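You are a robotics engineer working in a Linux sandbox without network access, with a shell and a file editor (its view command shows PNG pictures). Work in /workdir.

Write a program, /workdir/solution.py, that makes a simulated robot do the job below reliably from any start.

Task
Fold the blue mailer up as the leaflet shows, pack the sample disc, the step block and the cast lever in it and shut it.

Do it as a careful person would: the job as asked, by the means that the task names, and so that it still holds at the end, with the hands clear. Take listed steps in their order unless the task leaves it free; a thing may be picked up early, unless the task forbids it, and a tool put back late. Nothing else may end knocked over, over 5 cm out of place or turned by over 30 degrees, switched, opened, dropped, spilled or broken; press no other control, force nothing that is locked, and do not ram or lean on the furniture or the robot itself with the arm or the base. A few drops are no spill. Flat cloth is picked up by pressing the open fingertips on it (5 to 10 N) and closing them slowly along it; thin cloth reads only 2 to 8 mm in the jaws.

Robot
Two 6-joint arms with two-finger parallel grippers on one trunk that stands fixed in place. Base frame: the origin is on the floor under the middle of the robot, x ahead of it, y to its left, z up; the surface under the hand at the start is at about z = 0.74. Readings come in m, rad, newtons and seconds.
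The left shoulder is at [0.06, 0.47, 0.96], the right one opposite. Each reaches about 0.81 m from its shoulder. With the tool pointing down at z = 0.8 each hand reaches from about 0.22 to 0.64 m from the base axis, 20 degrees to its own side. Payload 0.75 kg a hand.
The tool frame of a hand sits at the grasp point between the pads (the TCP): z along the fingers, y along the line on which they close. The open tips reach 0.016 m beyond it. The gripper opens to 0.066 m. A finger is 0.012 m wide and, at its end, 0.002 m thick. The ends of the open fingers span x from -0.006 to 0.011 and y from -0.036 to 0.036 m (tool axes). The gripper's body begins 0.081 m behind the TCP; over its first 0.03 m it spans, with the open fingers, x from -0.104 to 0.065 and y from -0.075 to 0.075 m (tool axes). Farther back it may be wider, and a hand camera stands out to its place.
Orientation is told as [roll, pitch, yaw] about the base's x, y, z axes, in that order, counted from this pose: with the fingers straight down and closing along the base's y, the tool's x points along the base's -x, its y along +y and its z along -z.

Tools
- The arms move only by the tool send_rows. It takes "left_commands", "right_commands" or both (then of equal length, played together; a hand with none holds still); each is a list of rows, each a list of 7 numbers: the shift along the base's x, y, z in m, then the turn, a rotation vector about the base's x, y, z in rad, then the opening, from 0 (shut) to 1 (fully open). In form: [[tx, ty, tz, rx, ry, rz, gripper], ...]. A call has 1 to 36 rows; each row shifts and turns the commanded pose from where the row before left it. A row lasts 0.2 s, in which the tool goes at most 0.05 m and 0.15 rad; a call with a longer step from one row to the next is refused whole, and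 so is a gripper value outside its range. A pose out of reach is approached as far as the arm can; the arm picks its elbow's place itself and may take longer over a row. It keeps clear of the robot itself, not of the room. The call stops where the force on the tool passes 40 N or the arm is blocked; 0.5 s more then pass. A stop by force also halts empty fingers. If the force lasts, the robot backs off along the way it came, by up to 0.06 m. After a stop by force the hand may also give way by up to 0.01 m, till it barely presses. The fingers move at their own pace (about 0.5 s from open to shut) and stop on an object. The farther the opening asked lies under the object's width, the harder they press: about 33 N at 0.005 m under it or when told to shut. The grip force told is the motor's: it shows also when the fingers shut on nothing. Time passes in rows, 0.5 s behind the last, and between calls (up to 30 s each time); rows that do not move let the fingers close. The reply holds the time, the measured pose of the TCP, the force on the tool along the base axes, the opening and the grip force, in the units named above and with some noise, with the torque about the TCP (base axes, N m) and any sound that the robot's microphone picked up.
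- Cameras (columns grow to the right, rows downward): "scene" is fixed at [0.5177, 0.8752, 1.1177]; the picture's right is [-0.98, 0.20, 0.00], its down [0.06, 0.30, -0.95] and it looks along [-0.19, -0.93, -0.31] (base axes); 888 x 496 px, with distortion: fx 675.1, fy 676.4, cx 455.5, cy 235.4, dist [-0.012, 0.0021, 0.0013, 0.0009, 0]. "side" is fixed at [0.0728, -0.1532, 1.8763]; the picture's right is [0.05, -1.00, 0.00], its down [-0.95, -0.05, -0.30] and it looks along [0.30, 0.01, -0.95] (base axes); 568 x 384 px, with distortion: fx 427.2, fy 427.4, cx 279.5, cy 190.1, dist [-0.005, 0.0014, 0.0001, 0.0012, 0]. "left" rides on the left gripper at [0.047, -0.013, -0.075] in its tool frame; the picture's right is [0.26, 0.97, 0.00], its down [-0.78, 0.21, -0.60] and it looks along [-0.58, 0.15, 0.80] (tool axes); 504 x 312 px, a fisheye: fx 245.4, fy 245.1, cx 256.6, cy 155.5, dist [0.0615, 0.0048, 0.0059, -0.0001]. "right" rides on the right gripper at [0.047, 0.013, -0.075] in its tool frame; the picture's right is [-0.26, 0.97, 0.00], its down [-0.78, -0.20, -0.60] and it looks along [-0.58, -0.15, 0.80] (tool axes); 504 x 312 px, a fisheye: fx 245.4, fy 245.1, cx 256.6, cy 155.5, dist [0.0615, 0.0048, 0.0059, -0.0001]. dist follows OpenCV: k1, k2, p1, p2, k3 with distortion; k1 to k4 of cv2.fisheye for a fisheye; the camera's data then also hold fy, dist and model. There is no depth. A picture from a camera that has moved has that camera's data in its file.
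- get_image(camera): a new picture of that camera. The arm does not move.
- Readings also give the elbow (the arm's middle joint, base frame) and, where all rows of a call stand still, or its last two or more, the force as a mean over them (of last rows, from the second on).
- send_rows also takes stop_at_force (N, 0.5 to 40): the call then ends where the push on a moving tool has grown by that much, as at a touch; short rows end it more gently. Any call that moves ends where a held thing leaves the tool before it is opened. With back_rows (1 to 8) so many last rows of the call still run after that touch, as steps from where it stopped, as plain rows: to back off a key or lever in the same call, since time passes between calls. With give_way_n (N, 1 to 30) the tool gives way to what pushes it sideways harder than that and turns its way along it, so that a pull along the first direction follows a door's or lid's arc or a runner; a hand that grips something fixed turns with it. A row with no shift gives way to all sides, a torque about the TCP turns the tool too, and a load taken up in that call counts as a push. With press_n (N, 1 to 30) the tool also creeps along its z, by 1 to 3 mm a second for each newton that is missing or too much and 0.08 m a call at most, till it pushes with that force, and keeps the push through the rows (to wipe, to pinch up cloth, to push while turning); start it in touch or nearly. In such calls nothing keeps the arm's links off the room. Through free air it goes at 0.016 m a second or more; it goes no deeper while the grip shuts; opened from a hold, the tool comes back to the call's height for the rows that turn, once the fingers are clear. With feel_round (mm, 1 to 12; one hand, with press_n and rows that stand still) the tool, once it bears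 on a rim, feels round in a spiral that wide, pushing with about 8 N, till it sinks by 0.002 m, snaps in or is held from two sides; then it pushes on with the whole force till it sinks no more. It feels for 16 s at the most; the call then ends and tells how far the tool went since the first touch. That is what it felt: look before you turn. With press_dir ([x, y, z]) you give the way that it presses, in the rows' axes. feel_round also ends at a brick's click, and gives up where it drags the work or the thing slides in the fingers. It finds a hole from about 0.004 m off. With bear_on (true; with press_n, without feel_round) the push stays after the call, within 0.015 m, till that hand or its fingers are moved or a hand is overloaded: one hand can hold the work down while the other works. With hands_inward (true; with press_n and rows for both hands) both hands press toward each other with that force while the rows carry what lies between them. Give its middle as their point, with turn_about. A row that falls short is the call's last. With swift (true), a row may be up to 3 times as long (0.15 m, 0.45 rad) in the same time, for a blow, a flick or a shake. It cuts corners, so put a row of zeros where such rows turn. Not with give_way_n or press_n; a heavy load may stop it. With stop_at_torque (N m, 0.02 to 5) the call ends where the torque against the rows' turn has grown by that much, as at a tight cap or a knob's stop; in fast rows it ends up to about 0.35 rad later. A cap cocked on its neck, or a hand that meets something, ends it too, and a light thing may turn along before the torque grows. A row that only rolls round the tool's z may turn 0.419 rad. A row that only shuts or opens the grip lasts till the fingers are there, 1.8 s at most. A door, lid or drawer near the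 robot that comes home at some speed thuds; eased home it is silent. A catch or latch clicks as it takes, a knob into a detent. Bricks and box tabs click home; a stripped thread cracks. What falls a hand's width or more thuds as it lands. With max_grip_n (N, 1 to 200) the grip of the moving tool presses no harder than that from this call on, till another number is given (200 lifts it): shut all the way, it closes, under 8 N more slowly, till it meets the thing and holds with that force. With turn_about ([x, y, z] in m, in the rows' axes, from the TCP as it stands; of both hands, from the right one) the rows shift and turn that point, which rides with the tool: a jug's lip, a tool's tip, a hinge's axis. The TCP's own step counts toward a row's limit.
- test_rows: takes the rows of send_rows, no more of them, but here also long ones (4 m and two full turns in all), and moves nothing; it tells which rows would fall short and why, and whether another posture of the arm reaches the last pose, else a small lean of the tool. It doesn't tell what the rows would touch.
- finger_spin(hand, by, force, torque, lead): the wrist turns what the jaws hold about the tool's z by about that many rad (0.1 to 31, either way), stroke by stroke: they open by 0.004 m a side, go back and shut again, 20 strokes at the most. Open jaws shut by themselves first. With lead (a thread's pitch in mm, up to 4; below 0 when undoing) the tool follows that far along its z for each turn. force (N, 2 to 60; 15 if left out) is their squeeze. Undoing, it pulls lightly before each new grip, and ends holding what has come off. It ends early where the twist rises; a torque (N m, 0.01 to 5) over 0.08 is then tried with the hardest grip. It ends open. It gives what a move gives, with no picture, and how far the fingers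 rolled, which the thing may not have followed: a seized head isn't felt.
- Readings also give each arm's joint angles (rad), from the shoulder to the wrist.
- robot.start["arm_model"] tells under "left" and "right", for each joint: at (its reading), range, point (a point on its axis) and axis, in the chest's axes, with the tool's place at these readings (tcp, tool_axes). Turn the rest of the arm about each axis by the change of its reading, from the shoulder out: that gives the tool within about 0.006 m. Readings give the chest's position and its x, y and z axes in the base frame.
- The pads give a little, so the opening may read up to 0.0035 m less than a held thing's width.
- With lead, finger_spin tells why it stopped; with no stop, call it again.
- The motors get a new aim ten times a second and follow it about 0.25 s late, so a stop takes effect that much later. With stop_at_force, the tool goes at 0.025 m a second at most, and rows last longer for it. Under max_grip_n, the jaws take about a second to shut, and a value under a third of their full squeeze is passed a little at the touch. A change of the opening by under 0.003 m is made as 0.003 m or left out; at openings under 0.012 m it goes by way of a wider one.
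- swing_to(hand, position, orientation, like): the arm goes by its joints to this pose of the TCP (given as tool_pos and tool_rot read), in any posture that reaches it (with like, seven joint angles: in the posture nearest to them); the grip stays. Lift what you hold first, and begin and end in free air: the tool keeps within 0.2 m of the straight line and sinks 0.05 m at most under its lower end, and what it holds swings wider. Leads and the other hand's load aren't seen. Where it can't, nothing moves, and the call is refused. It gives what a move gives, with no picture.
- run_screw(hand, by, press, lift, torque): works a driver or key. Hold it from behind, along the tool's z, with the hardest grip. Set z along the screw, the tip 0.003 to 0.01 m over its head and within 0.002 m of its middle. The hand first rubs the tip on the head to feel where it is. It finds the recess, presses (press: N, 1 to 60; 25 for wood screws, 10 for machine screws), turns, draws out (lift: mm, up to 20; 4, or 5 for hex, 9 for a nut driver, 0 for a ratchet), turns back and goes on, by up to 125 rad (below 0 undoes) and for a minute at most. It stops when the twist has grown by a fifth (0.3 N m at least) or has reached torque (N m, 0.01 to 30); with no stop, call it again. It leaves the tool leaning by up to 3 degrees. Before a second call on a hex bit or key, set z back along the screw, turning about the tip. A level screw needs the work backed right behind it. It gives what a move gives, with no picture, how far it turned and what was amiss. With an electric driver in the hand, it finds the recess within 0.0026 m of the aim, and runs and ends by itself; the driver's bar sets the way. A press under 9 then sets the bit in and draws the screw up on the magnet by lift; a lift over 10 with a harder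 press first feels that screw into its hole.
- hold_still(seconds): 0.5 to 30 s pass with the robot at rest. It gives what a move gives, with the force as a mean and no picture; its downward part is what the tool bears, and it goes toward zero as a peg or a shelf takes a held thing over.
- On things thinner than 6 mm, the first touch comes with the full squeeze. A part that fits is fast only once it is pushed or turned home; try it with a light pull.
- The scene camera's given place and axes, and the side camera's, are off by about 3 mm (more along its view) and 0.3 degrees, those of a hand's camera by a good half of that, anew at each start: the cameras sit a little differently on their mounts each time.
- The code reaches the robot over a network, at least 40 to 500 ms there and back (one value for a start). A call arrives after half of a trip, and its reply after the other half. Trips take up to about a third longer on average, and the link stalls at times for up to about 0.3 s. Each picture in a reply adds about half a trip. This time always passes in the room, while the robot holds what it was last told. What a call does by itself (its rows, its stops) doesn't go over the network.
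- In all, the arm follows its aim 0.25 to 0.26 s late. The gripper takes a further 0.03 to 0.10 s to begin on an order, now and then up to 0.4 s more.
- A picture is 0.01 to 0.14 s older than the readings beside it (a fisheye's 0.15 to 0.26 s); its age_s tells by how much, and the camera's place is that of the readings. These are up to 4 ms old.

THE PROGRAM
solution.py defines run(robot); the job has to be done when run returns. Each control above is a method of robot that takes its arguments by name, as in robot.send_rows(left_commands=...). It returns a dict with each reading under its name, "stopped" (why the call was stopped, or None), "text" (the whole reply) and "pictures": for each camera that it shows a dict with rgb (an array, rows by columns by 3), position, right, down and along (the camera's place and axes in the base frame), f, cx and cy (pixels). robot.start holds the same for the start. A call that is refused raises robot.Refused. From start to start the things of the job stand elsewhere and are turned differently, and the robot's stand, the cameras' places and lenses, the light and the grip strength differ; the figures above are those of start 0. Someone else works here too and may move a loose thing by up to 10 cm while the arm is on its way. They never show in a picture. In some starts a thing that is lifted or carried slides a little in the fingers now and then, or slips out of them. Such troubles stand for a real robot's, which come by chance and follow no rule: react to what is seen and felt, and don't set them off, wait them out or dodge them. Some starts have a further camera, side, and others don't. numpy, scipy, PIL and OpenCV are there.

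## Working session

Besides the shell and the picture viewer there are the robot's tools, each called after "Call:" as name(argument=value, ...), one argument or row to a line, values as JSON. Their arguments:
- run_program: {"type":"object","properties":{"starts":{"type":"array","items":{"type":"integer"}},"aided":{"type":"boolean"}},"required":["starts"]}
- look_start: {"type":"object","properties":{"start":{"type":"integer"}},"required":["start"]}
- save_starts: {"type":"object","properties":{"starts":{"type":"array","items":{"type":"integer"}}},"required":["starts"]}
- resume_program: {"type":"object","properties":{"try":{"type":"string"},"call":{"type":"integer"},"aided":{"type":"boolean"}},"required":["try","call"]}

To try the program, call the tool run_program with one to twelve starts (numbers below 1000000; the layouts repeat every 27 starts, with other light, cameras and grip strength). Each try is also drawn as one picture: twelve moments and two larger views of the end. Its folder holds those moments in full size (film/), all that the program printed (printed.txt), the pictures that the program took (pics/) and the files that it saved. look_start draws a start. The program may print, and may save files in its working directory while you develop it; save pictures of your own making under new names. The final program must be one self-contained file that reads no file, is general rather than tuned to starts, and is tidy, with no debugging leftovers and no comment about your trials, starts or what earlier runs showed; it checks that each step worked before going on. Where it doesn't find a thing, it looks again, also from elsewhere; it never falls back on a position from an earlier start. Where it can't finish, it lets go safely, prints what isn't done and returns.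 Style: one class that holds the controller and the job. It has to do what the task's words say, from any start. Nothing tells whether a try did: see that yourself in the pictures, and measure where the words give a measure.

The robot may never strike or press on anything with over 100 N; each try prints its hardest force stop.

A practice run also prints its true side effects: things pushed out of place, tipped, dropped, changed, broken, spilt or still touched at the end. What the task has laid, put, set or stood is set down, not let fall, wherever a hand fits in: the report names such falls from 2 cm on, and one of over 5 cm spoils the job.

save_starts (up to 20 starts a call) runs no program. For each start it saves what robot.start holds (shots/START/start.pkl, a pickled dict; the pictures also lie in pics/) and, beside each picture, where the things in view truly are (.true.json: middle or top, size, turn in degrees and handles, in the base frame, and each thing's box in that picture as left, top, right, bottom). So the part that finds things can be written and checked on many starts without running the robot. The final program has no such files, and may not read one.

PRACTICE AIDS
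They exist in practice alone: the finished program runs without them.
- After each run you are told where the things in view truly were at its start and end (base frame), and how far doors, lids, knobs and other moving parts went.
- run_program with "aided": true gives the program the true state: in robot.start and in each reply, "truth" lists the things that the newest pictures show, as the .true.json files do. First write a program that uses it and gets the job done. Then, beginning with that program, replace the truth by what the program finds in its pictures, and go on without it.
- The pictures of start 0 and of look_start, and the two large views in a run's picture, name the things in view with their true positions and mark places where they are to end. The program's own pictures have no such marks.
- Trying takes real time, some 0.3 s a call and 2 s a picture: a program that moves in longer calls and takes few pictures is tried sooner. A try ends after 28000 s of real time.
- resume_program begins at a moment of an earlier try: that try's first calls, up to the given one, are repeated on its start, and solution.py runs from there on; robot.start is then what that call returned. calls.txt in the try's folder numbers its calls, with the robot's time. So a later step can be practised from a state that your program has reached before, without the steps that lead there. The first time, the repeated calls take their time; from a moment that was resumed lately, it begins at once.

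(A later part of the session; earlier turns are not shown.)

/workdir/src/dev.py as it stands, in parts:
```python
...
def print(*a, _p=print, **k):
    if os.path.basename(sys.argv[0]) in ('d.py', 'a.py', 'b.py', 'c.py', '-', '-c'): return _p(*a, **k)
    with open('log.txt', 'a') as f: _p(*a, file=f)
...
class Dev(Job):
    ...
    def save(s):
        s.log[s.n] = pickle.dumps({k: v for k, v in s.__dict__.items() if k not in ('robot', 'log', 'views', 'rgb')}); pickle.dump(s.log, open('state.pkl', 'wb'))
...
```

Call:
run_program(
  starts=[1004,1005,1006,1007,1008,1009],
)

```text
start 1004: the program ran to its end; ended at 1380 s after 654 calls; force stops 0; side effects: none; picture: runs/111_start1004/film.png
truly, at the start (base frame, m): blue mailer middle [0.252, -0.059, 0.741], turned -108.0 degrees; sample disc middle [0.588, 0.118, 0.748], turned -151.0 degrees; blue mailer inside top [0.256, -0.06, 0.743], turned -108.0 degrees; step block middle [0.39, 0.221, 0.748], turned 66.0 degrees; cast lever middle [0.37, -0.346, 0.748], turned 21.0 degrees; blue mailer left wall top middle [0.304, 0.104, 0.741], turned to 0.0 degrees (shut 90.0, open 0.0); blue mailer left outer wall middle [0.293, 0.068, 0.741], turned to 0.0 degrees (shut 90.0, open 0.0); blue mailer left back ear middle [0.38, 0.029, 0.741], turned to 0.0 degrees (shut 90.0, open 0.0); blue mailer left inner wall middle [0.315, 0.139, 0.741], turned to 0.0 degrees (shut 90.0, open 0.0); blue mailer left front ear middle [0.199, 0.087, 0.741], turned to -0.0 degrees (shut 90.0, open 0.0); blue mailer left lid wing middle [0.468, -0.009, 0.741], turned to 0.0 degrees (shut 90.0, open 0.0); blue mailer back wall middle [0.344, -0.088, 0.741], turned to -0.0 degrees (shut 90.0, open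 0.0); blue mailer front wall middle [0.161, -0.03, 0.741], turned to 0.0 degrees (shut 90.0, open 0.0); blue mailer lid middle [0.434, -0.117, 0.741], turned to -0.0 degrees (shut 90.0, open 0.0); blue mailer right back ear middle [0.305, -0.204, 0.741], turned to 0.0 degrees (shut 90.0, open 0.0); blue mailer right outer wall middle [0.212, -0.186, 0.741], turned to 0.0 degrees (shut 90.0, open 0.0)
truly, at the end (base frame, m): blue mailer middle [0.33, -0.05, 0.741], turned -76.0 degrees; sample disc middle [0.322, -0.051, 0.751], turned -91.0 degrees; blue mailer inside top [0.334, -0.049, 0.743], turned -76.0 degrees; step block middle [0.328, -0.003, 0.751], turned -167.0 degrees; cast lever middle [0.351, -0.096, 0.751], turned -166.0 degrees; blue mailer right wall top middle [0.353, -0.143, 0.811], turned to 81.1 degrees (shut 90.0, open 0.0); blue mailer right outer wall middle [0.353, -0.146, 0.776], turned to 89.7 degrees (shut 90.0, open 0.0); blue mailer right inner wall middle [0.352, -0.139, 0.778], turned to 98.2 degrees (shut 90.0, open 0.0); blue mailer right lid wing middle [0.351, -0.131, 0.783], turned to 97.5 degrees (shut 90.0, open 0.0); blue mailer right back ear middle [0.385, -0.135, 0.774], turned to 89.6 degrees (shut 90.0, open 0.0); blue mailer lid middle [0.331, -0.05, 0.808], turned to 91.4 degrees (shut 90.0, open 0.0); blue mailer left wall top middle [0.308, 0.042, 0.811], turned to 81.7 degrees (shut 90.0, open 0.0); blue mailer front wall middle [0.27, -0.065, 0.776], turned to 89.4 degrees (shut 90.0, open 0.0); blue mailer tuck flap middle [0.273, -0.064, 0.775], turned to 88.2 degrees (shut 90.0, open 0.0); blue mailer left back ear middle [0.34, 0.05, 0.774], turned to 89.6 degrees (shut 90.0, open 0.0); blue mailer left outer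 wall middle [0.307, 0.045, 0.776], turned to 89.7 degrees (shut 90.0, open 0.0)
truly, parts that move: blue mailer left wall top turns from 90 (shut) to 0 (open) degrees: 0 at the start, 0 to 98.1 on the way, 81.7 at the end; blue mailer left outer wall turns from 90 (shut) to 0 (open) degrees: 0 at the start, 0 to 90.3 on the way, 89.7 at the end; blue mailer left back ear turns from 90 (shut) to 0 (open) degrees: 0 at the start, -76.1 to 149 on the way, 89.6 at the end; blue mailer left inner wall turns from 90 (shut) to 0 (open) degrees: 0 at the start, -0.1 to 101.8 on the way, 97.6 at the end; blue mailer left front ear turns from 90 (shut) to 0 (open) degrees: -0 at the start, -75.3 to 157.5 on the way, 89.6 at the end; blue mailer left lid wing turns from 90 (shut) to 0 (open) degrees: 0 at the start, 0 to 167.6 on the way, 97.6 at the end; blue mailer back wall turns from 90 (shut) to 0 (open) degrees: -0 at the start, -0.1 to 161.6 on the way, 90.8 at the end; blue mailer front wall turns from 90 (shut) to 0 (open) degrees: 0 at the start, 0 to 160.3 on the way, 89.4 at the end

start 1005: the program ran to its end; ended at 1146 s after 635 calls; force stops 0; side effects: none; picture: runs/111_start1005/film.png
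truly, at the start (base frame, m): blue mailer middle [0.276, 0.041, 0.741], turned -61.0 degrees; sample disc middle [0.478, 0.322, 0.748], turned 89.0 degrees; blue mailer inside top [0.279, 0.043, 0.743], turned -61.0 degrees; step block middle [0.305, 0.344, 0.748], turned 70.0 degrees; cast lever middle [0.444, -0.276, 0.748], turned 102.0 degrees; blue mailer right outer wall middle [0.341, -0.075, 0.741], turned to 0.0 degrees (shut 90.0, open 0.0); blue mailer right wall top middle [0.359, -0.108, 0.741], turned to 0.0 degrees (shut 90.0, open 0.0); blue mailer right inner wall middle [0.377, -0.141, 0.741], turned to 0.0 degrees (shut 90.0, open 0.0); blue mailer right back ear middle [0.418, -0.02, 0.741], turned to 0.0 degrees (shut 90.0, open 0.0); blue mailer right front ear middle [0.253, -0.112, 0.741], turned to -0.0 degrees (shut 90.0, open 0.0); blue mailer back wall middle [0.36, 0.088, 0.741], turned to -0.0 degrees (shut 90.0, open 0.0); blue mailer front wall middle [0.192, -0.006, 0.741], turned to 0.0 degrees (shut 90.0, open 0.0); blue mailer right lid wing middle [0.497, 0.036, 0.741], turned to 0.0 degrees (shut 90.0, open 0.0); blue mailer left lid wing middle [0.387, 0.232, 0.741], turned to 0.0 degrees (shut 90.0, open 0.0); blue mailer lid middle [0.442, 0.134, 0.741], turned to -0.0 degrees (shut 90.0, open 0.0); blue mailer tuck flap middle [0.521, 0.178, 0.741], turned to -0.0 degrees (shut 90.0, open 0.0)
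truly, at the end (base frame, m): blue mailer middle [0.326, -0.052, 0.741], turned -77.0 degrees; sample disc middle [0.31, -0.059, 0.751], turned 101.0 degrees; blue mailer inside top [0.33, -0.051, 0.743], turned -77.0 degrees; step block middle [0.323, -0.007, 0.751], turned -166.0 degrees; cast lever middle [0.355, -0.096, 0.751], turned -167.0 degrees; blue mailer right wall top middle [0.349, -0.144, 0.811], turned to 81.1 degrees (shut 90.0, open 0.0); blue mailer right front ear middle [0.315, -0.152, 0.775], turned to 89.6 degrees (shut 90.0, open 0.0); blue mailer right outer wall middle [0.349, -0.148, 0.776], turned to 89.7 degrees (shut 90.0, open 0.0); blue mailer right inner wall middle [0.348, -0.141, 0.778], turned to 98.2 degrees (shut 90.0, open 0.0); blue mailer right lid wing middle [0.347, -0.133, 0.783], turned to 96.9 degrees (shut 90.0, open 0.0); blue mailer right back ear middle [0.381, -0.137, 0.774], turned to 89.6 degrees (shut 90.0, open 0.0); blue mailer lid middle [0.327, -0.052, 0.808], turned to 91.1 degrees (shut 90.0, open 0.0); blue mailer left wall top middle [0.304, 0.041, 0.811], turned to 80.0 degrees (shut 90.0, open 0.0); blue mailer front wall middle [0.266, -0.066, 0.776], turned to 89.3 degrees (shut 90.0, open 0.0); blue mailer tuck flap middle [0.269, -0.066, 0.775], turned to 88.5 degrees (shut 90.0, open 0.0); blue mailer left back ear middle [0.336, 0.048, 0.774], turned to 89.6 degrees (shut 90.0, open 0.0)
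truly, parts that move: blue mailer right outer wall turns from 90 (shut) to 0 (open) degrees: 0 at the start, -0.1 to 90.3 on the way, 89.7 at the end; blue mailer right wall top turns from 90 (shut) to 0 (open) degrees: 0 at the start, 0 to 98.5 on the way, 81.1 at the end; blue mailer right inner wall turns from 90 (shut) to 0 (open) degrees: 0 at the start, -0.1 to 110.1 on the way, 98.2 at the end; blue mailer right back ear turns from 90 (shut) to 0 (open) degrees: 0 at the start, -76.5 to 158.7 on the way, 89.6 at the end; blue mailer right front ear turns from 90 (shut) to 0 (open) degrees: -0 at the start, -72.7 to 159.1 on the way, 89.6 at the end; blue mailer back wall turns from 90 (shut) to 0 (open) degrees: -0 at the start, -0.1 to 161.7 on the way, 91.1 at the end; blue mailer front wall turns from 90 (shut) to 0 (open) degrees: 0 at the start, 0 to 159.4 on the way, 89.3 at the end; blue mailer right lid wing turns from 90 (shut) to 0 (open) degrees: 0 at the start, 0 to 168.3 on the way, 96.9 at the end

start 1006: the program ran to its end; ended at 1136 s after 640 calls; force stops 0; side effects: none; picture: runs/111_start1006/film.png
truly, at the start (base frame, m): blue mailer middle [0.324, -0.132, 0.741], turned -108.0 degrees; sample disc middle [0.52, 0.239, 0.748], turned 123.0 degrees; blue mailer inside top [0.328, -0.134, 0.743], turned -108.0 degrees; step block middle [0.422, 0.277, 0.748], turned 173.0 degrees; cast lever middle [0.446, -0.361, 0.748], turned 120.0 degrees; blue mailer left inner wall middle [0.389, 0.065, 0.741], turned to 0.0 degrees (shut 90.0, open 0.0); blue mailer left wall top middle [0.378, 0.03, 0.741], turned to 0.0 degrees (shut 90.0, open 0.0); blue mailer left outer wall middle [0.366, -0.006, 0.741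], turned to 0.0 degrees (shut 90.0, open 0.0); blue mailer left front ear middle [0.273, 0.014, 0.741], turned to -0.0 degrees (shut 90.0, open 0.0); blue mailer right back ear middle [0.376, -0.278, 0.741], turned to 0.0 degrees (shut 90.0, open 0.0); blue mailer back wall middle [0.416, -0.162, 0.741], turned to -0.0 degrees (shut 90.0, open 0.0); blue mailer right outer wall middle [0.283, -0.259, 0.741], turned to 0.0 degrees (shut 90.0, open 0.0); blue mailer right lid wing middle [0.47, -0.299, 0.741], turned to 0.0 degrees (shut 90.0, open 0.0); blue mailer left back ear middle [0.452, -0.045, 0.741], turned to 0.0 degrees (shut 90.0, open 0.0); blue mailer right wall top middle [0.271, -0.295, 0.741], turned to 0.0 degrees (shut 90.0, open 0.0); blue mailer lid middle [0.505, -0.192, 0.741], turned to -0.0 degrees (shut 90.0, open 0.0)
truly, at the end (base frame, m): blue mailer middle [0.338, -0.05, 0.741], turned -75.0 degrees; sample disc middle [0.329, -0.052, 0.751], turned -178.0 degrees; blue mailer inside top [0.342, -0.049, 0.743], turned -75.0 degrees; step block middle [0.336, -0.002, 0.751], turned -166.0 degrees; cast lever middle [0.36, -0.097, 0.751], turned -166.0 degrees; blue mailer right wall top middle [0.363, -0.142, 0.811], turned to 82.5 degrees (shut 90.0, open 0.0); blue mailer right front ear middle [0.33, -0.151, 0.775], turned to 89.6 degrees (shut 90.0, open 0.0); blue mailer right outer wall middle [0.364, -0.145, 0.776], turned to 89.6 degrees (shut 90.0, open 0.0); blue mailer right inner wall middle [0.362, -0.138, 0.777], turned to 96.8 degrees (shut 90.0, open 0.0); blue mailer right lid wing middle [0.361, -0.131, 0.783], turned to 96.1 degrees (shut 90.0, open 0.0); blue mailer right back ear middle [0.395, -0.133, 0.774],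 turned to 89.6 degrees (shut 90.0, open 0.0); blue mailer lid middle [0.339, -0.05, 0.808], turned to 91.1 degrees (shut 90.0, open 0.0); blue mailer left wall top middle [0.314, 0.042, 0.811], turned to 78.3 degrees (shut 90.0, open 0.0); blue mailer front wall middle [0.279, -0.066, 0.776], turned to 89.3 degrees (shut 90.0, open 0.0); blue mailer tuck flap middle [0.282, -0.065, 0.775], turned to 88.5 degrees (shut 90.0, open 0.0); blue mailer left back ear middle [0.346, 0.05, 0.774], turned to 89.6 degrees (shut 90.0, open 0.0)
truly, parts that move: blue mailer left inner wall turns from 90 (shut) to 0 (open) degrees: 0 at the start, -0.1 to 111.7 on the way, 101 at the end; blue mailer left wall top turns from 90 (shut) to 0 (open) degrees: 0 at the start, 0 to 95.6 on the way, 78.3 at the end; blue mailer left outer wall turns from 90 (shut) to 0 (open) degrees: 0 at the start, 0 to 90.3 on the way, 89.7 at the end; blue mailer left front ear turns from 90 (shut) to 0 (open) degrees: -0 at the start, -68.1 to 157.3 on the way, 89.6 at the end; blue mailer right back ear turns from 90 (shut) to 0 (open) degrees: 0 at the start, -77.3 to 166.5 on the way, 89.6 at the end; blue mailer back wall turns from 90 (shut) to 0 (open) degrees: -0 at the start, -0.1 to 162 on the way, 91.1 at the end; blue mailer right outer wall turns from 90 (shut) to 0 (open) degrees: 0 at the start, 0 to 90.3 on the way, 89.6 at the end; blue mailer right lid wing turns from 90 (shut) to 0 (open) degrees: 0 at the start, 0 to 167.2 on the way, 96.1 at the end

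start 1007: the program ran to its end; ended at 1260 s after 690 calls; force stops 0; side effects: none; picture: runs/111_start1007/film.png
truly, at the start (base frame, m): blue mailer middle [0.247, -0.051, 0.741], turned -115.0 degrees; sample disc middle [0.463, 0.166, 0.748], turned 7.0 degrees; blue mailer inside top [0.251, -0.053, 0.743], turned -115.0 degrees; step block middle [0.544, 0.302, 0.748], turned 166.0 degrees; cast lever middle [0.422, -0.314, 0.748], turned -87.0 degrees; blue mailer back wall middle [0.334, -0.092, 0.741], turned to -0.0 degrees (shut 90.0, open 0.0); blue mailer lid middle [0.42, -0.132, 0.741], turned to -0.0 degrees (shut 90.0, open 0.0); blue mailer right back ear middle [0.281, -0.202, 0.741], turned to 0.0 degrees (shut 90.0, open 0.0); blue mailer right lid wing middle [0.372, -0.234, 0.741], turned to 0.0 degrees (shut 90.0, open 0.0); blue mailer right outer wall middle [0.191, -0.171, 0.741], turned to 0.0 degrees (shut 90.0, open 0.0); blue mailer left back ear middle [0.385, 0.02, 0.741], turned to 0.0 degrees (shut 90.0, open 0.0); blue mailer left lid wing middle [0.468, -0.03, 0.741], turned to 0.0 degrees (shut 90.0, open 0.0); blue mailer right wall top middle [0.175, -0.206, 0.741], turned to 0.0 degrees (shut 90.0, open 0.0); blue mailer tuck flap middle [0.502, -0.171, 0.741], turned to -0.0 degrees (shut 90.0, open 0.0); blue mailer left outer wall middle [0.304, 0.069, 0.741], turned to 0.0 degrees (shut 90.0, open 0.0); blue mailer front wall middle [0.161, -0.01, 0.741], turned to 0.0 degrees (shut 90.0, open 0.0)
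truly, at the end (base frame, m): blue mailer middle [0.324, -0.06, 0.741], turned -76.0 degrees; sample disc middle [0.31, -0.057, 0.751], turned 24.0 degrees; blue mailer inside top [0.328, -0.059, 0.743], turned -76.0 degrees; step block middle [0.32, -0.011, 0.751], turned -166.0 degrees; cast lever middle [0.344, -0.109, 0.751], turned 16.0 degrees; blue mailer right wall top middle [0.348, -0.152, 0.811], turned to 80.0 degrees (shut 90.0, open 0.0); blue mailer right outer wall middle [0.348, -0.156, 0.776], turned to 89.7 degrees (shut 90.0, open 0.0); blue mailer right inner wall middle [0.347, -0.149, 0.778], turned to 99.3 degrees (shut 90.0, open 0.0); blue mailer right lid wing middle [0.346, -0.141, 0.783], turned to 96.6 degrees (shut 90.0, open 0.0); blue mailer right back ear middle [0.38, -0.144, 0.774], turned to 89.6 degrees (shut 90.0, open 0.0); blue mailer lid middle [0.325, -0.06, 0.808], turned to 91.2 degrees (shut 90.0, open 0.0); blue mailer front wall middle [0.264, -0.075, 0.776], turned to 89.3 degrees (shut 90.0, open 0.0); blue mailer tuck flap middle [0.267, -0.074, 0.775], turned to 88.4 degrees (shut 90.0, open 0.0); blue mailer left wall top middle [0.301, 0.032, 0.811], turned to 82.3 degrees (shut 90.0, open 0.0); blue mailer left back ear middle [0.333, 0.04, 0.774], turned to 89.6 degrees (shut 90.0, open 0.0); blue mailer back wall middle [0.383, -0.045, 0.776], turned to 91.0 degrees (shut 90.0, open 0.0)
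truly, parts that move: blue mailer back wall turns from 90 (shut) to 0 (open) degrees: -0 at the start, -0 to 162.1 on the way, 91 at the end; blue mailer lid turns from 90 (shut) to 0 (open) degrees: -0 at the start, -49.5 to 91.4 on the way, 91.2 at the end; blue mailer right back ear turns from 90 (shut) to 0 (open) degrees: 0 at the start, -77.8 to 155.2 on the way, 89.6 at the end; blue mailer right lid wing turns from 90 (shut) to 0 (open) degrees: 0 at the start, 0 to 170.9 on the way, 96.6 at the end; blue mailer right outer wall turns from 90 (shut) to 0 (open) degrees: 0 at the start, -0.1 to 90.3 on the way, 89.7 at the end; blue mailer left back ear turns from 90 (shut) to 0 (open) degrees: 0 at the start, -77.8 to 152.7 on the way, 89.6 at the end; blue mailer left lid wing turns from 90 (shut) to 0 (open) degrees: 0 at the start, 0 to 167.3 on the way, 96.4 at the end; blue mailer right wall top turns from 90 (shut) to 0 (open) degrees: 0 at the start, 0 to 98.4 on the way, 80 at the end
packing the parts: stopped in row 1 (left hand): the held thing left the tool; the commanded pose is now the measured one

start 1008: the program ran to its end; ended at 1398 s after 736 calls; force stops 0; side effects: none; picture: runs/111_start1008/film.png
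truly, at the start (base frame, m): blue mailer middle [0.341, 0.126, 0.741], turned -117.0 degrees; sample disc middle [0.515, 0.252, 0.748], turned 23.0 degrees; blue mailer inside top [0.344, 0.125, 0.743], turned -117.0 degrees; step block middle [0.62, 0.25, 0.748], turned 154.0 degrees; cast lever middle [0.48, -0.261, 0.748], turned 33.0 degrees; blue mailer right wall top middle [0.262, -0.025, 0.741], turned to 0.0 degrees (shut 90.0, open 0.0); blue mailer right inner wall middle [0.245, -0.058, 0.741], turned to 0.0 degrees (shut 90.0, open 0.0); blue mailer right outer wall middle [0.28, 0.008, 0.741], turned to 0.0 degrees (shut 90.0, open 0.0); blue mailer right back ear middle [0.368, -0.026, 0.741], turned to 0.0 degrees (shut 90.0, open 0.0); blue mailer left outer wall middle [0.402, 0.245, 0.741], turned to 0.0 degrees (shut 90.0, open 0.0); blue mailer left front ear middle [0.313, 0.279, 0.741], turned to -0.0 degrees (shut 90.0, open 0.0); blue mailer right front ear middle [0.2, 0.061, 0.741], turned to -0.0 degrees (shut 90.0, open 0.0); blue mailer left wall top middle [0.419, 0.278, 0.741], turned to 0.0 degrees (shut 90.0, open 0.0); blue mailer left inner wall middle [0.436, 0.311, 0.741], turned to 0.0 degrees (shut 90.0, open 0.0); blue mailer front wall middle [0.256, 0.17, 0.741], turned to 0.0 degrees (shut 90.0, open 0.0); blue mailer right lid wing middle [0.458, -0.061, 0.741], turned to 0.0 degrees (shut 90.0, open 0.0)
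truly, at the end (base frame, m): blue mailer middle [0.329, -0.052, 0.741], turned -75.0 degrees; sample disc middle [0.317, -0.056, 0.751], turned -64.0 degrees; step block middle [0.325, -0.007, 0.751], turned 14.0 degrees; cast lever middle [0.347, -0.1, 0.751], turned 12.0 degrees; blue mailer right wall top middle [0.353, -0.144, 0.811], turned to 80.8 degrees (shut 90.0, open 0.0); blue mailer right outer wall middle [0.354, -0.147, 0.776], turned to 89.7 degrees (shut 90.0, open 0.0); blue mailer right inner wall middle [0.352, -0.14, 0.778], turned to 98.5 degrees (shut 90.0, open 0.0); blue mailer right lid wing middle [0.351, -0.133, 0.783], turned to 97.7 degrees (shut 90.0, open 0.0); blue mailer right back ear middle [0.385, -0.135, 0.774], turned to 89.6 degrees (shut 90.0, open 0.0); blue mailer lid middle [0.329, -0.052, 0.808], turned to 91.2 degrees (shut 90.0, open 0.0); blue mailer left wall top middle [0.304, 0.04, 0.811], turned to 81.4 degrees (shut 90.0, open 0.0); blue mailer front wall middle [0.269, -0.068, 0.776], turned to 89.4 degrees (shut 90.0, open 0.0); blue mailer tuck flap middle [0.272, -0.067, 0.775], turned to 88.4 degrees (shut 90.0, open 0.0); blue mailer left back ear middle [0.336, 0.048, 0.774], turned to 89.6 degrees (shut 90.0, open 0.0); blue mailer left outer wall middle [0.303, 0.043, 0.776], turned to 89.7 degrees (shut 90.0, open 0.0); blue mailer left inner wall middle [0.305, 0.036, 0.778], turned to 97.9 degrees (shut 90.0, open 0.0)
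truly, parts that move: blue mailer right wall top turns from 90 (shut) to 0 (open) degrees: 0 at the start, 0 to 98.5 on the way, 80.8 at the end; blue mailer right inner wall turns from 90 (shut) to 0 (open) degrees: 0 at the start, -0.1 to 107.3 on the way, 98.5 at the end; blue mailer right outer wall turns from 90 (shut) to 0 (open) degrees: 0 at the start, -0.1 to 90.3 on the way, 89.7 at the end; blue mailer right back ear turns from 90 (shut) to 0 (open) degrees: 0 at the start, -77.1 to 158.9 on the way, 89.6 at the end; blue mailer left outer wall turns from 90 (shut) to 0 (open) degrees: 0 at the start, 0 to 90.3 on the way, 89.7 at the end; blue mailer left front ear turns from 90 (shut) to 0 (open) degrees: -0 at the start, -76.7 to 160 on the way, 89.6 at the end; blue mailer right front ear turns from 90 (shut) to 0 (open) degrees: -0 at the start, -76.7 to 157.3 on the way, 89.6 at the end; blue mailer left wall top turns from 90 (shut) to 0 (open) degrees: 0 at the start, 0 to 98.4 on the way, 81.4 at the end
packing the parts: stopped in row 1 (left hand): the held thing left the tool; the commanded pose is now the measured one
packing the parts: stopped in row 2 (left hand): the held thing left the tool; the commanded pose is now the measured one
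packing the parts: stopped in row 1 (right hand): the held thing left the tool; the commanded pose is now the measured one

start 1009: the program ran to its end; ended at 1273 s after 635 calls; force stops 0; side effects: none; picture: runs/111_start1009/film.png
truly, at the start (base frame, m): blue mailer middle [0.344, 0.007, 0.741], turned -93.0 degrees; sample disc middle [0.569, 0.255, 0.748], turned -180.0 degrees; blue mailer inside top [0.348, 0.007, 0.743], turned -93.0 degrees; step block middle [0.594, 0.429, 0.748], turned 9.0 degrees; cast lever middle [0.533, -0.218, 0.748], turned -68.0 degrees; blue mailer left inner wall middle [0.354, 0.215, 0.741], turned to 0.0 degrees (shut 90.0, open 0.0); blue mailer right outer wall middle [0.338, -0.125, 0.741], turned to 0.0 degrees (shut 90.0, open 0.0); blue mailer left wall top middle [0.352, 0.178, 0.741], turned to 0.0 degrees (shut 90.0, open 0.0); blue mailer right wall top middle [0.336, -0.163, 0.741], turned to 0.0 degrees (shut 90.0, open 0.0); blue mailer right back ear middle [0.433, -0.12, 0.741], turned to 0.0 degrees (shut 90.0, open 0.0); blue mailer right front ear middle [0.244, -0.111, 0.741], turned to -0.0 degrees (shut 90.0, open 0.0); blue mailer back wall middle [0.44, 0.003, 0.741], turned to -0.0 degrees (shut 90.0, open 0.0); blue mailer front wall middle [0.249, 0.012, 0.741], turned to 0.0 degrees (shut 90.0, open 0.0); blue mailer right inner wall middle [0.334, -0.201, 0.741], turned to 0.0 degrees (shut 90.0, open 0.0); blue mailer left outer wall middle [0.351, 0.14, 0.741], turned to 0.0 degrees (shut 90.0, open 0.0); blue mailer left back ear middle [0.445, 0.125, 0.741], turned to 0.0 degrees (shut 90.0, open 0.0)
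truly, at the end (base frame, m): blue mailer middle [0.328, -0.06, 0.741], turned -75.0 degrees; sample disc middle [0.318, -0.061, 0.751], turned -133.0 degrees; blue mailer inside top [0.332, -0.059, 0.743], turned -75.0 degrees; step block middle [0.331, -0.013, 0.751], turned -165.0 degrees; blue mailer right wall top middle [0.353, -0.151, 0.811], turned to 81.2 degrees (shut 90.0, open 0.0); blue mailer right front ear middle [0.32, -0.16, 0.775], turned to 89.6 degrees (shut 90.0, open 0.0); blue mailer right outer wall middle [0.354, -0.155, 0.776], turned to 89.7 degrees (shut 90.0, open 0.0); blue mailer right inner wall middle [0.352, -0.148, 0.778], turned to 98.1 degrees (shut 90.0, open 0.0); blue mailer right lid wing middle [0.351, -0.14, 0.783], turned to 97.7 degrees (shut 90.0, open 0.0); blue mailer right back ear middle [0.385, -0.142, 0.774], turned to 89.6 degrees (shut 90.0, open 0.0); blue mailer lid middle [0.328, -0.059, 0.808], turned to 91.1 degrees (shut 90.0, open 0.0); blue mailer front wall middle [0.268, -0.076, 0.776], turned to 89.3 degrees (shut 90.0, open 0.0); blue mailer tuck flap middle [0.271, -0.075, 0.775], turned to 88.5 degrees (shut 90.0, open 0.0); blue mailer left wall top middle [0.303, 0.032, 0.811], turned to 82.4 degrees (shut 90.0, open 0.0); blue mailer left back ear middle [0.335, 0.041, 0.774], turned to 89.6 degrees (shut 90.0, open 0.0); blue mailer back wall middle [0.387, -0.043, 0.776], turned to 91.1 degrees (shut 90.0, open 0.0)
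truly, parts that move: blue mailer left inner wall turns from 90 (shut) to 0 (open) degrees: 0 at the start, -0.1 to 107.9 on the way, 97 at the end; blue mailer right outer wall turns from 90 (shut) to 0 (open) degrees: 0 at the start, 0 to 90.3 on the way, 89.7 at the end; blue mailer left wall top turns from 90 (shut) to 0 (open) degrees: 0 at the start, -0.2 to 98.2 on the way, 82.4 at the end; blue mailer right wall top turns from 90 (shut) to 0 (open) degrees: 0 at the start, 0 to 98.3 on the way, 81.2 at the end; blue mailer right back ear turns from 90 (shut) to 0 (open) degrees: 0 at the start, -76.8 to 154.7 on the way, 89.6 at the end; blue mailer right front ear turns from 90 (shut) to 0 (open) degrees: -0 at the start, -76 to 158.9 on the way, 89.6 at the end; blue mailer back wall turns from 90 (shut) to 0 (open) degrees: -0 at the start, -0.1 to 161.8 on the way, 91.1 at the end; blue mailer front wall turns from 90 (shut) to 0 (open) degrees: 0 at the start, 0 to 160.5 on the way, 89.3 at the end
clearing the table: stopped in row 5 (left hand): the held thing left the tool; the commanded pose is now the measured one
```

View /workdir/runs/111_start1009/film.png

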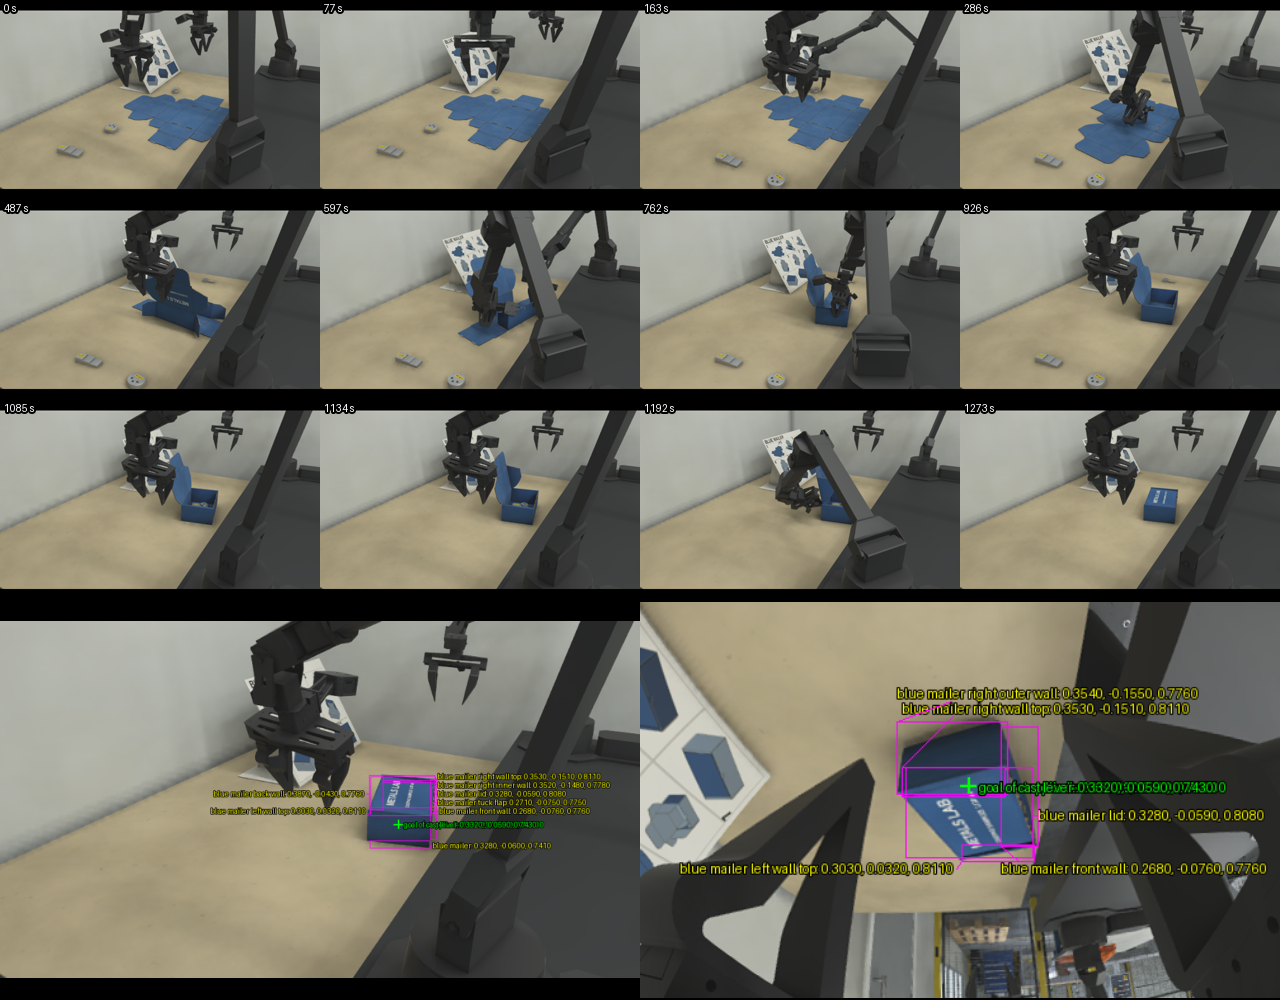

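```bash
cd /workdir && ls runs/111_start1009 runs/111_start1009/film; ls runs/111_start1009/pics | tail -50; cat runs/111_start1009/printed.txt
```

```text
runs/111_start1009:
calls.txt
film
film.png
pics
printed.txt
solution.py

runs/111_start1009/film:
00_0s.png
01_77s.png
02_163s.png
03_286s.png
04_487s.png
05_597s.png
06_762s.png
07_926s.png
08_1085s.png
09_1134s.png
10_1192s.png
11_1273s.png
575_right.json
575_right.png
581_left.json
581_left.png
582_right.json
582_right.png
583_scene.json
583_scene.png
589_left.json
589_left.png
590_right.json
590_right.png
591_scene.json
591_scene.png
602_left.json
602_left.png
603_right.json
603_right.png
604_scene.json
604_scene.png
611_left.json
611_left.png
612_right.json
612_right.png
613_scene.json
613_scene.png
625_left.json
625_left.png
626_right.json
626_right.png
627_scene.json
627_scene.png
633_left.json
633_left.png
634_right.json
634_right.png
635_scene.json
635_scene.png
649_left.json
649_left.png
650_right.json
650_right.png
651_scene.json
651_scene.png
678_left.json
678_left.png
679_right.json
679_right.png
680_scene.json
680_scene.png
clearing the table: stopped in row 5 (left hand): the held thing left the tool; the commanded pose is now the measured one
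```

```bash
cd /workdir && ls runs/111_start1009/pics | grep png | tail -45 | tr '\n' ' '; python3 - <<'EOF'
from PIL import Image
import glob
fs=sorted(glob.glob('runs/111_start1009/pics/*.png'))
fs=[f for f in fs if ('left' in f or 'right' in f) and 560<int(f.split('/')[-1].split('_')[0])<615]
print(fs)
ims=[Image.open(f) for f in fs][-12:]
W=Image.new('RGB',(504*3,312*4))
for i,m in enumerate(ims): W.paste(m,(504*(i%3),312*(i//3)))
W.save('/tmp/sheet.png')
EOF
```

```text
445_left.png 446_right.png 447_scene.png 468_left.png 469_right.png 470_scene.png 483_left.png 484_right.png 485_scene.png 487_left.png 508_left.png 513_left.png 514_right.png 516_scene.png 518_left.png 542_left.png 548_left.png 549_right.png 550_scene.png 552_right.png 575_right.png 581_left.png 582_right.png 583_scene.png 589_left.png 590_right.png 591_scene.png 602_left.png 603_right.png 604_scene.png 611_left.png 612_right.png 613_scene.png 625_left.png 626_right.png 627_scene.png 633_left.png 634_right.png 635_scene.png 649_left.png 650_right.png 651_scene.png 678_left.png 679_right.png 680_scene.png ['runs/111_start1009/pics/575_right.png', 'runs/111_start1009/pics/581_left.png', 'runs/111_start1009/pics/582_right.png', 'runs/111_start1009/pics/589_left.png', 'runs/111_start1009/pics/590_right.png', 'runs/111_start1009/pics/602_left.png', 'runs/111_start1009/pics/603_right.png', 'runs/111_start1009/pics/611_left.png', 'runs/111_start1009/pics/612_right.png']
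```

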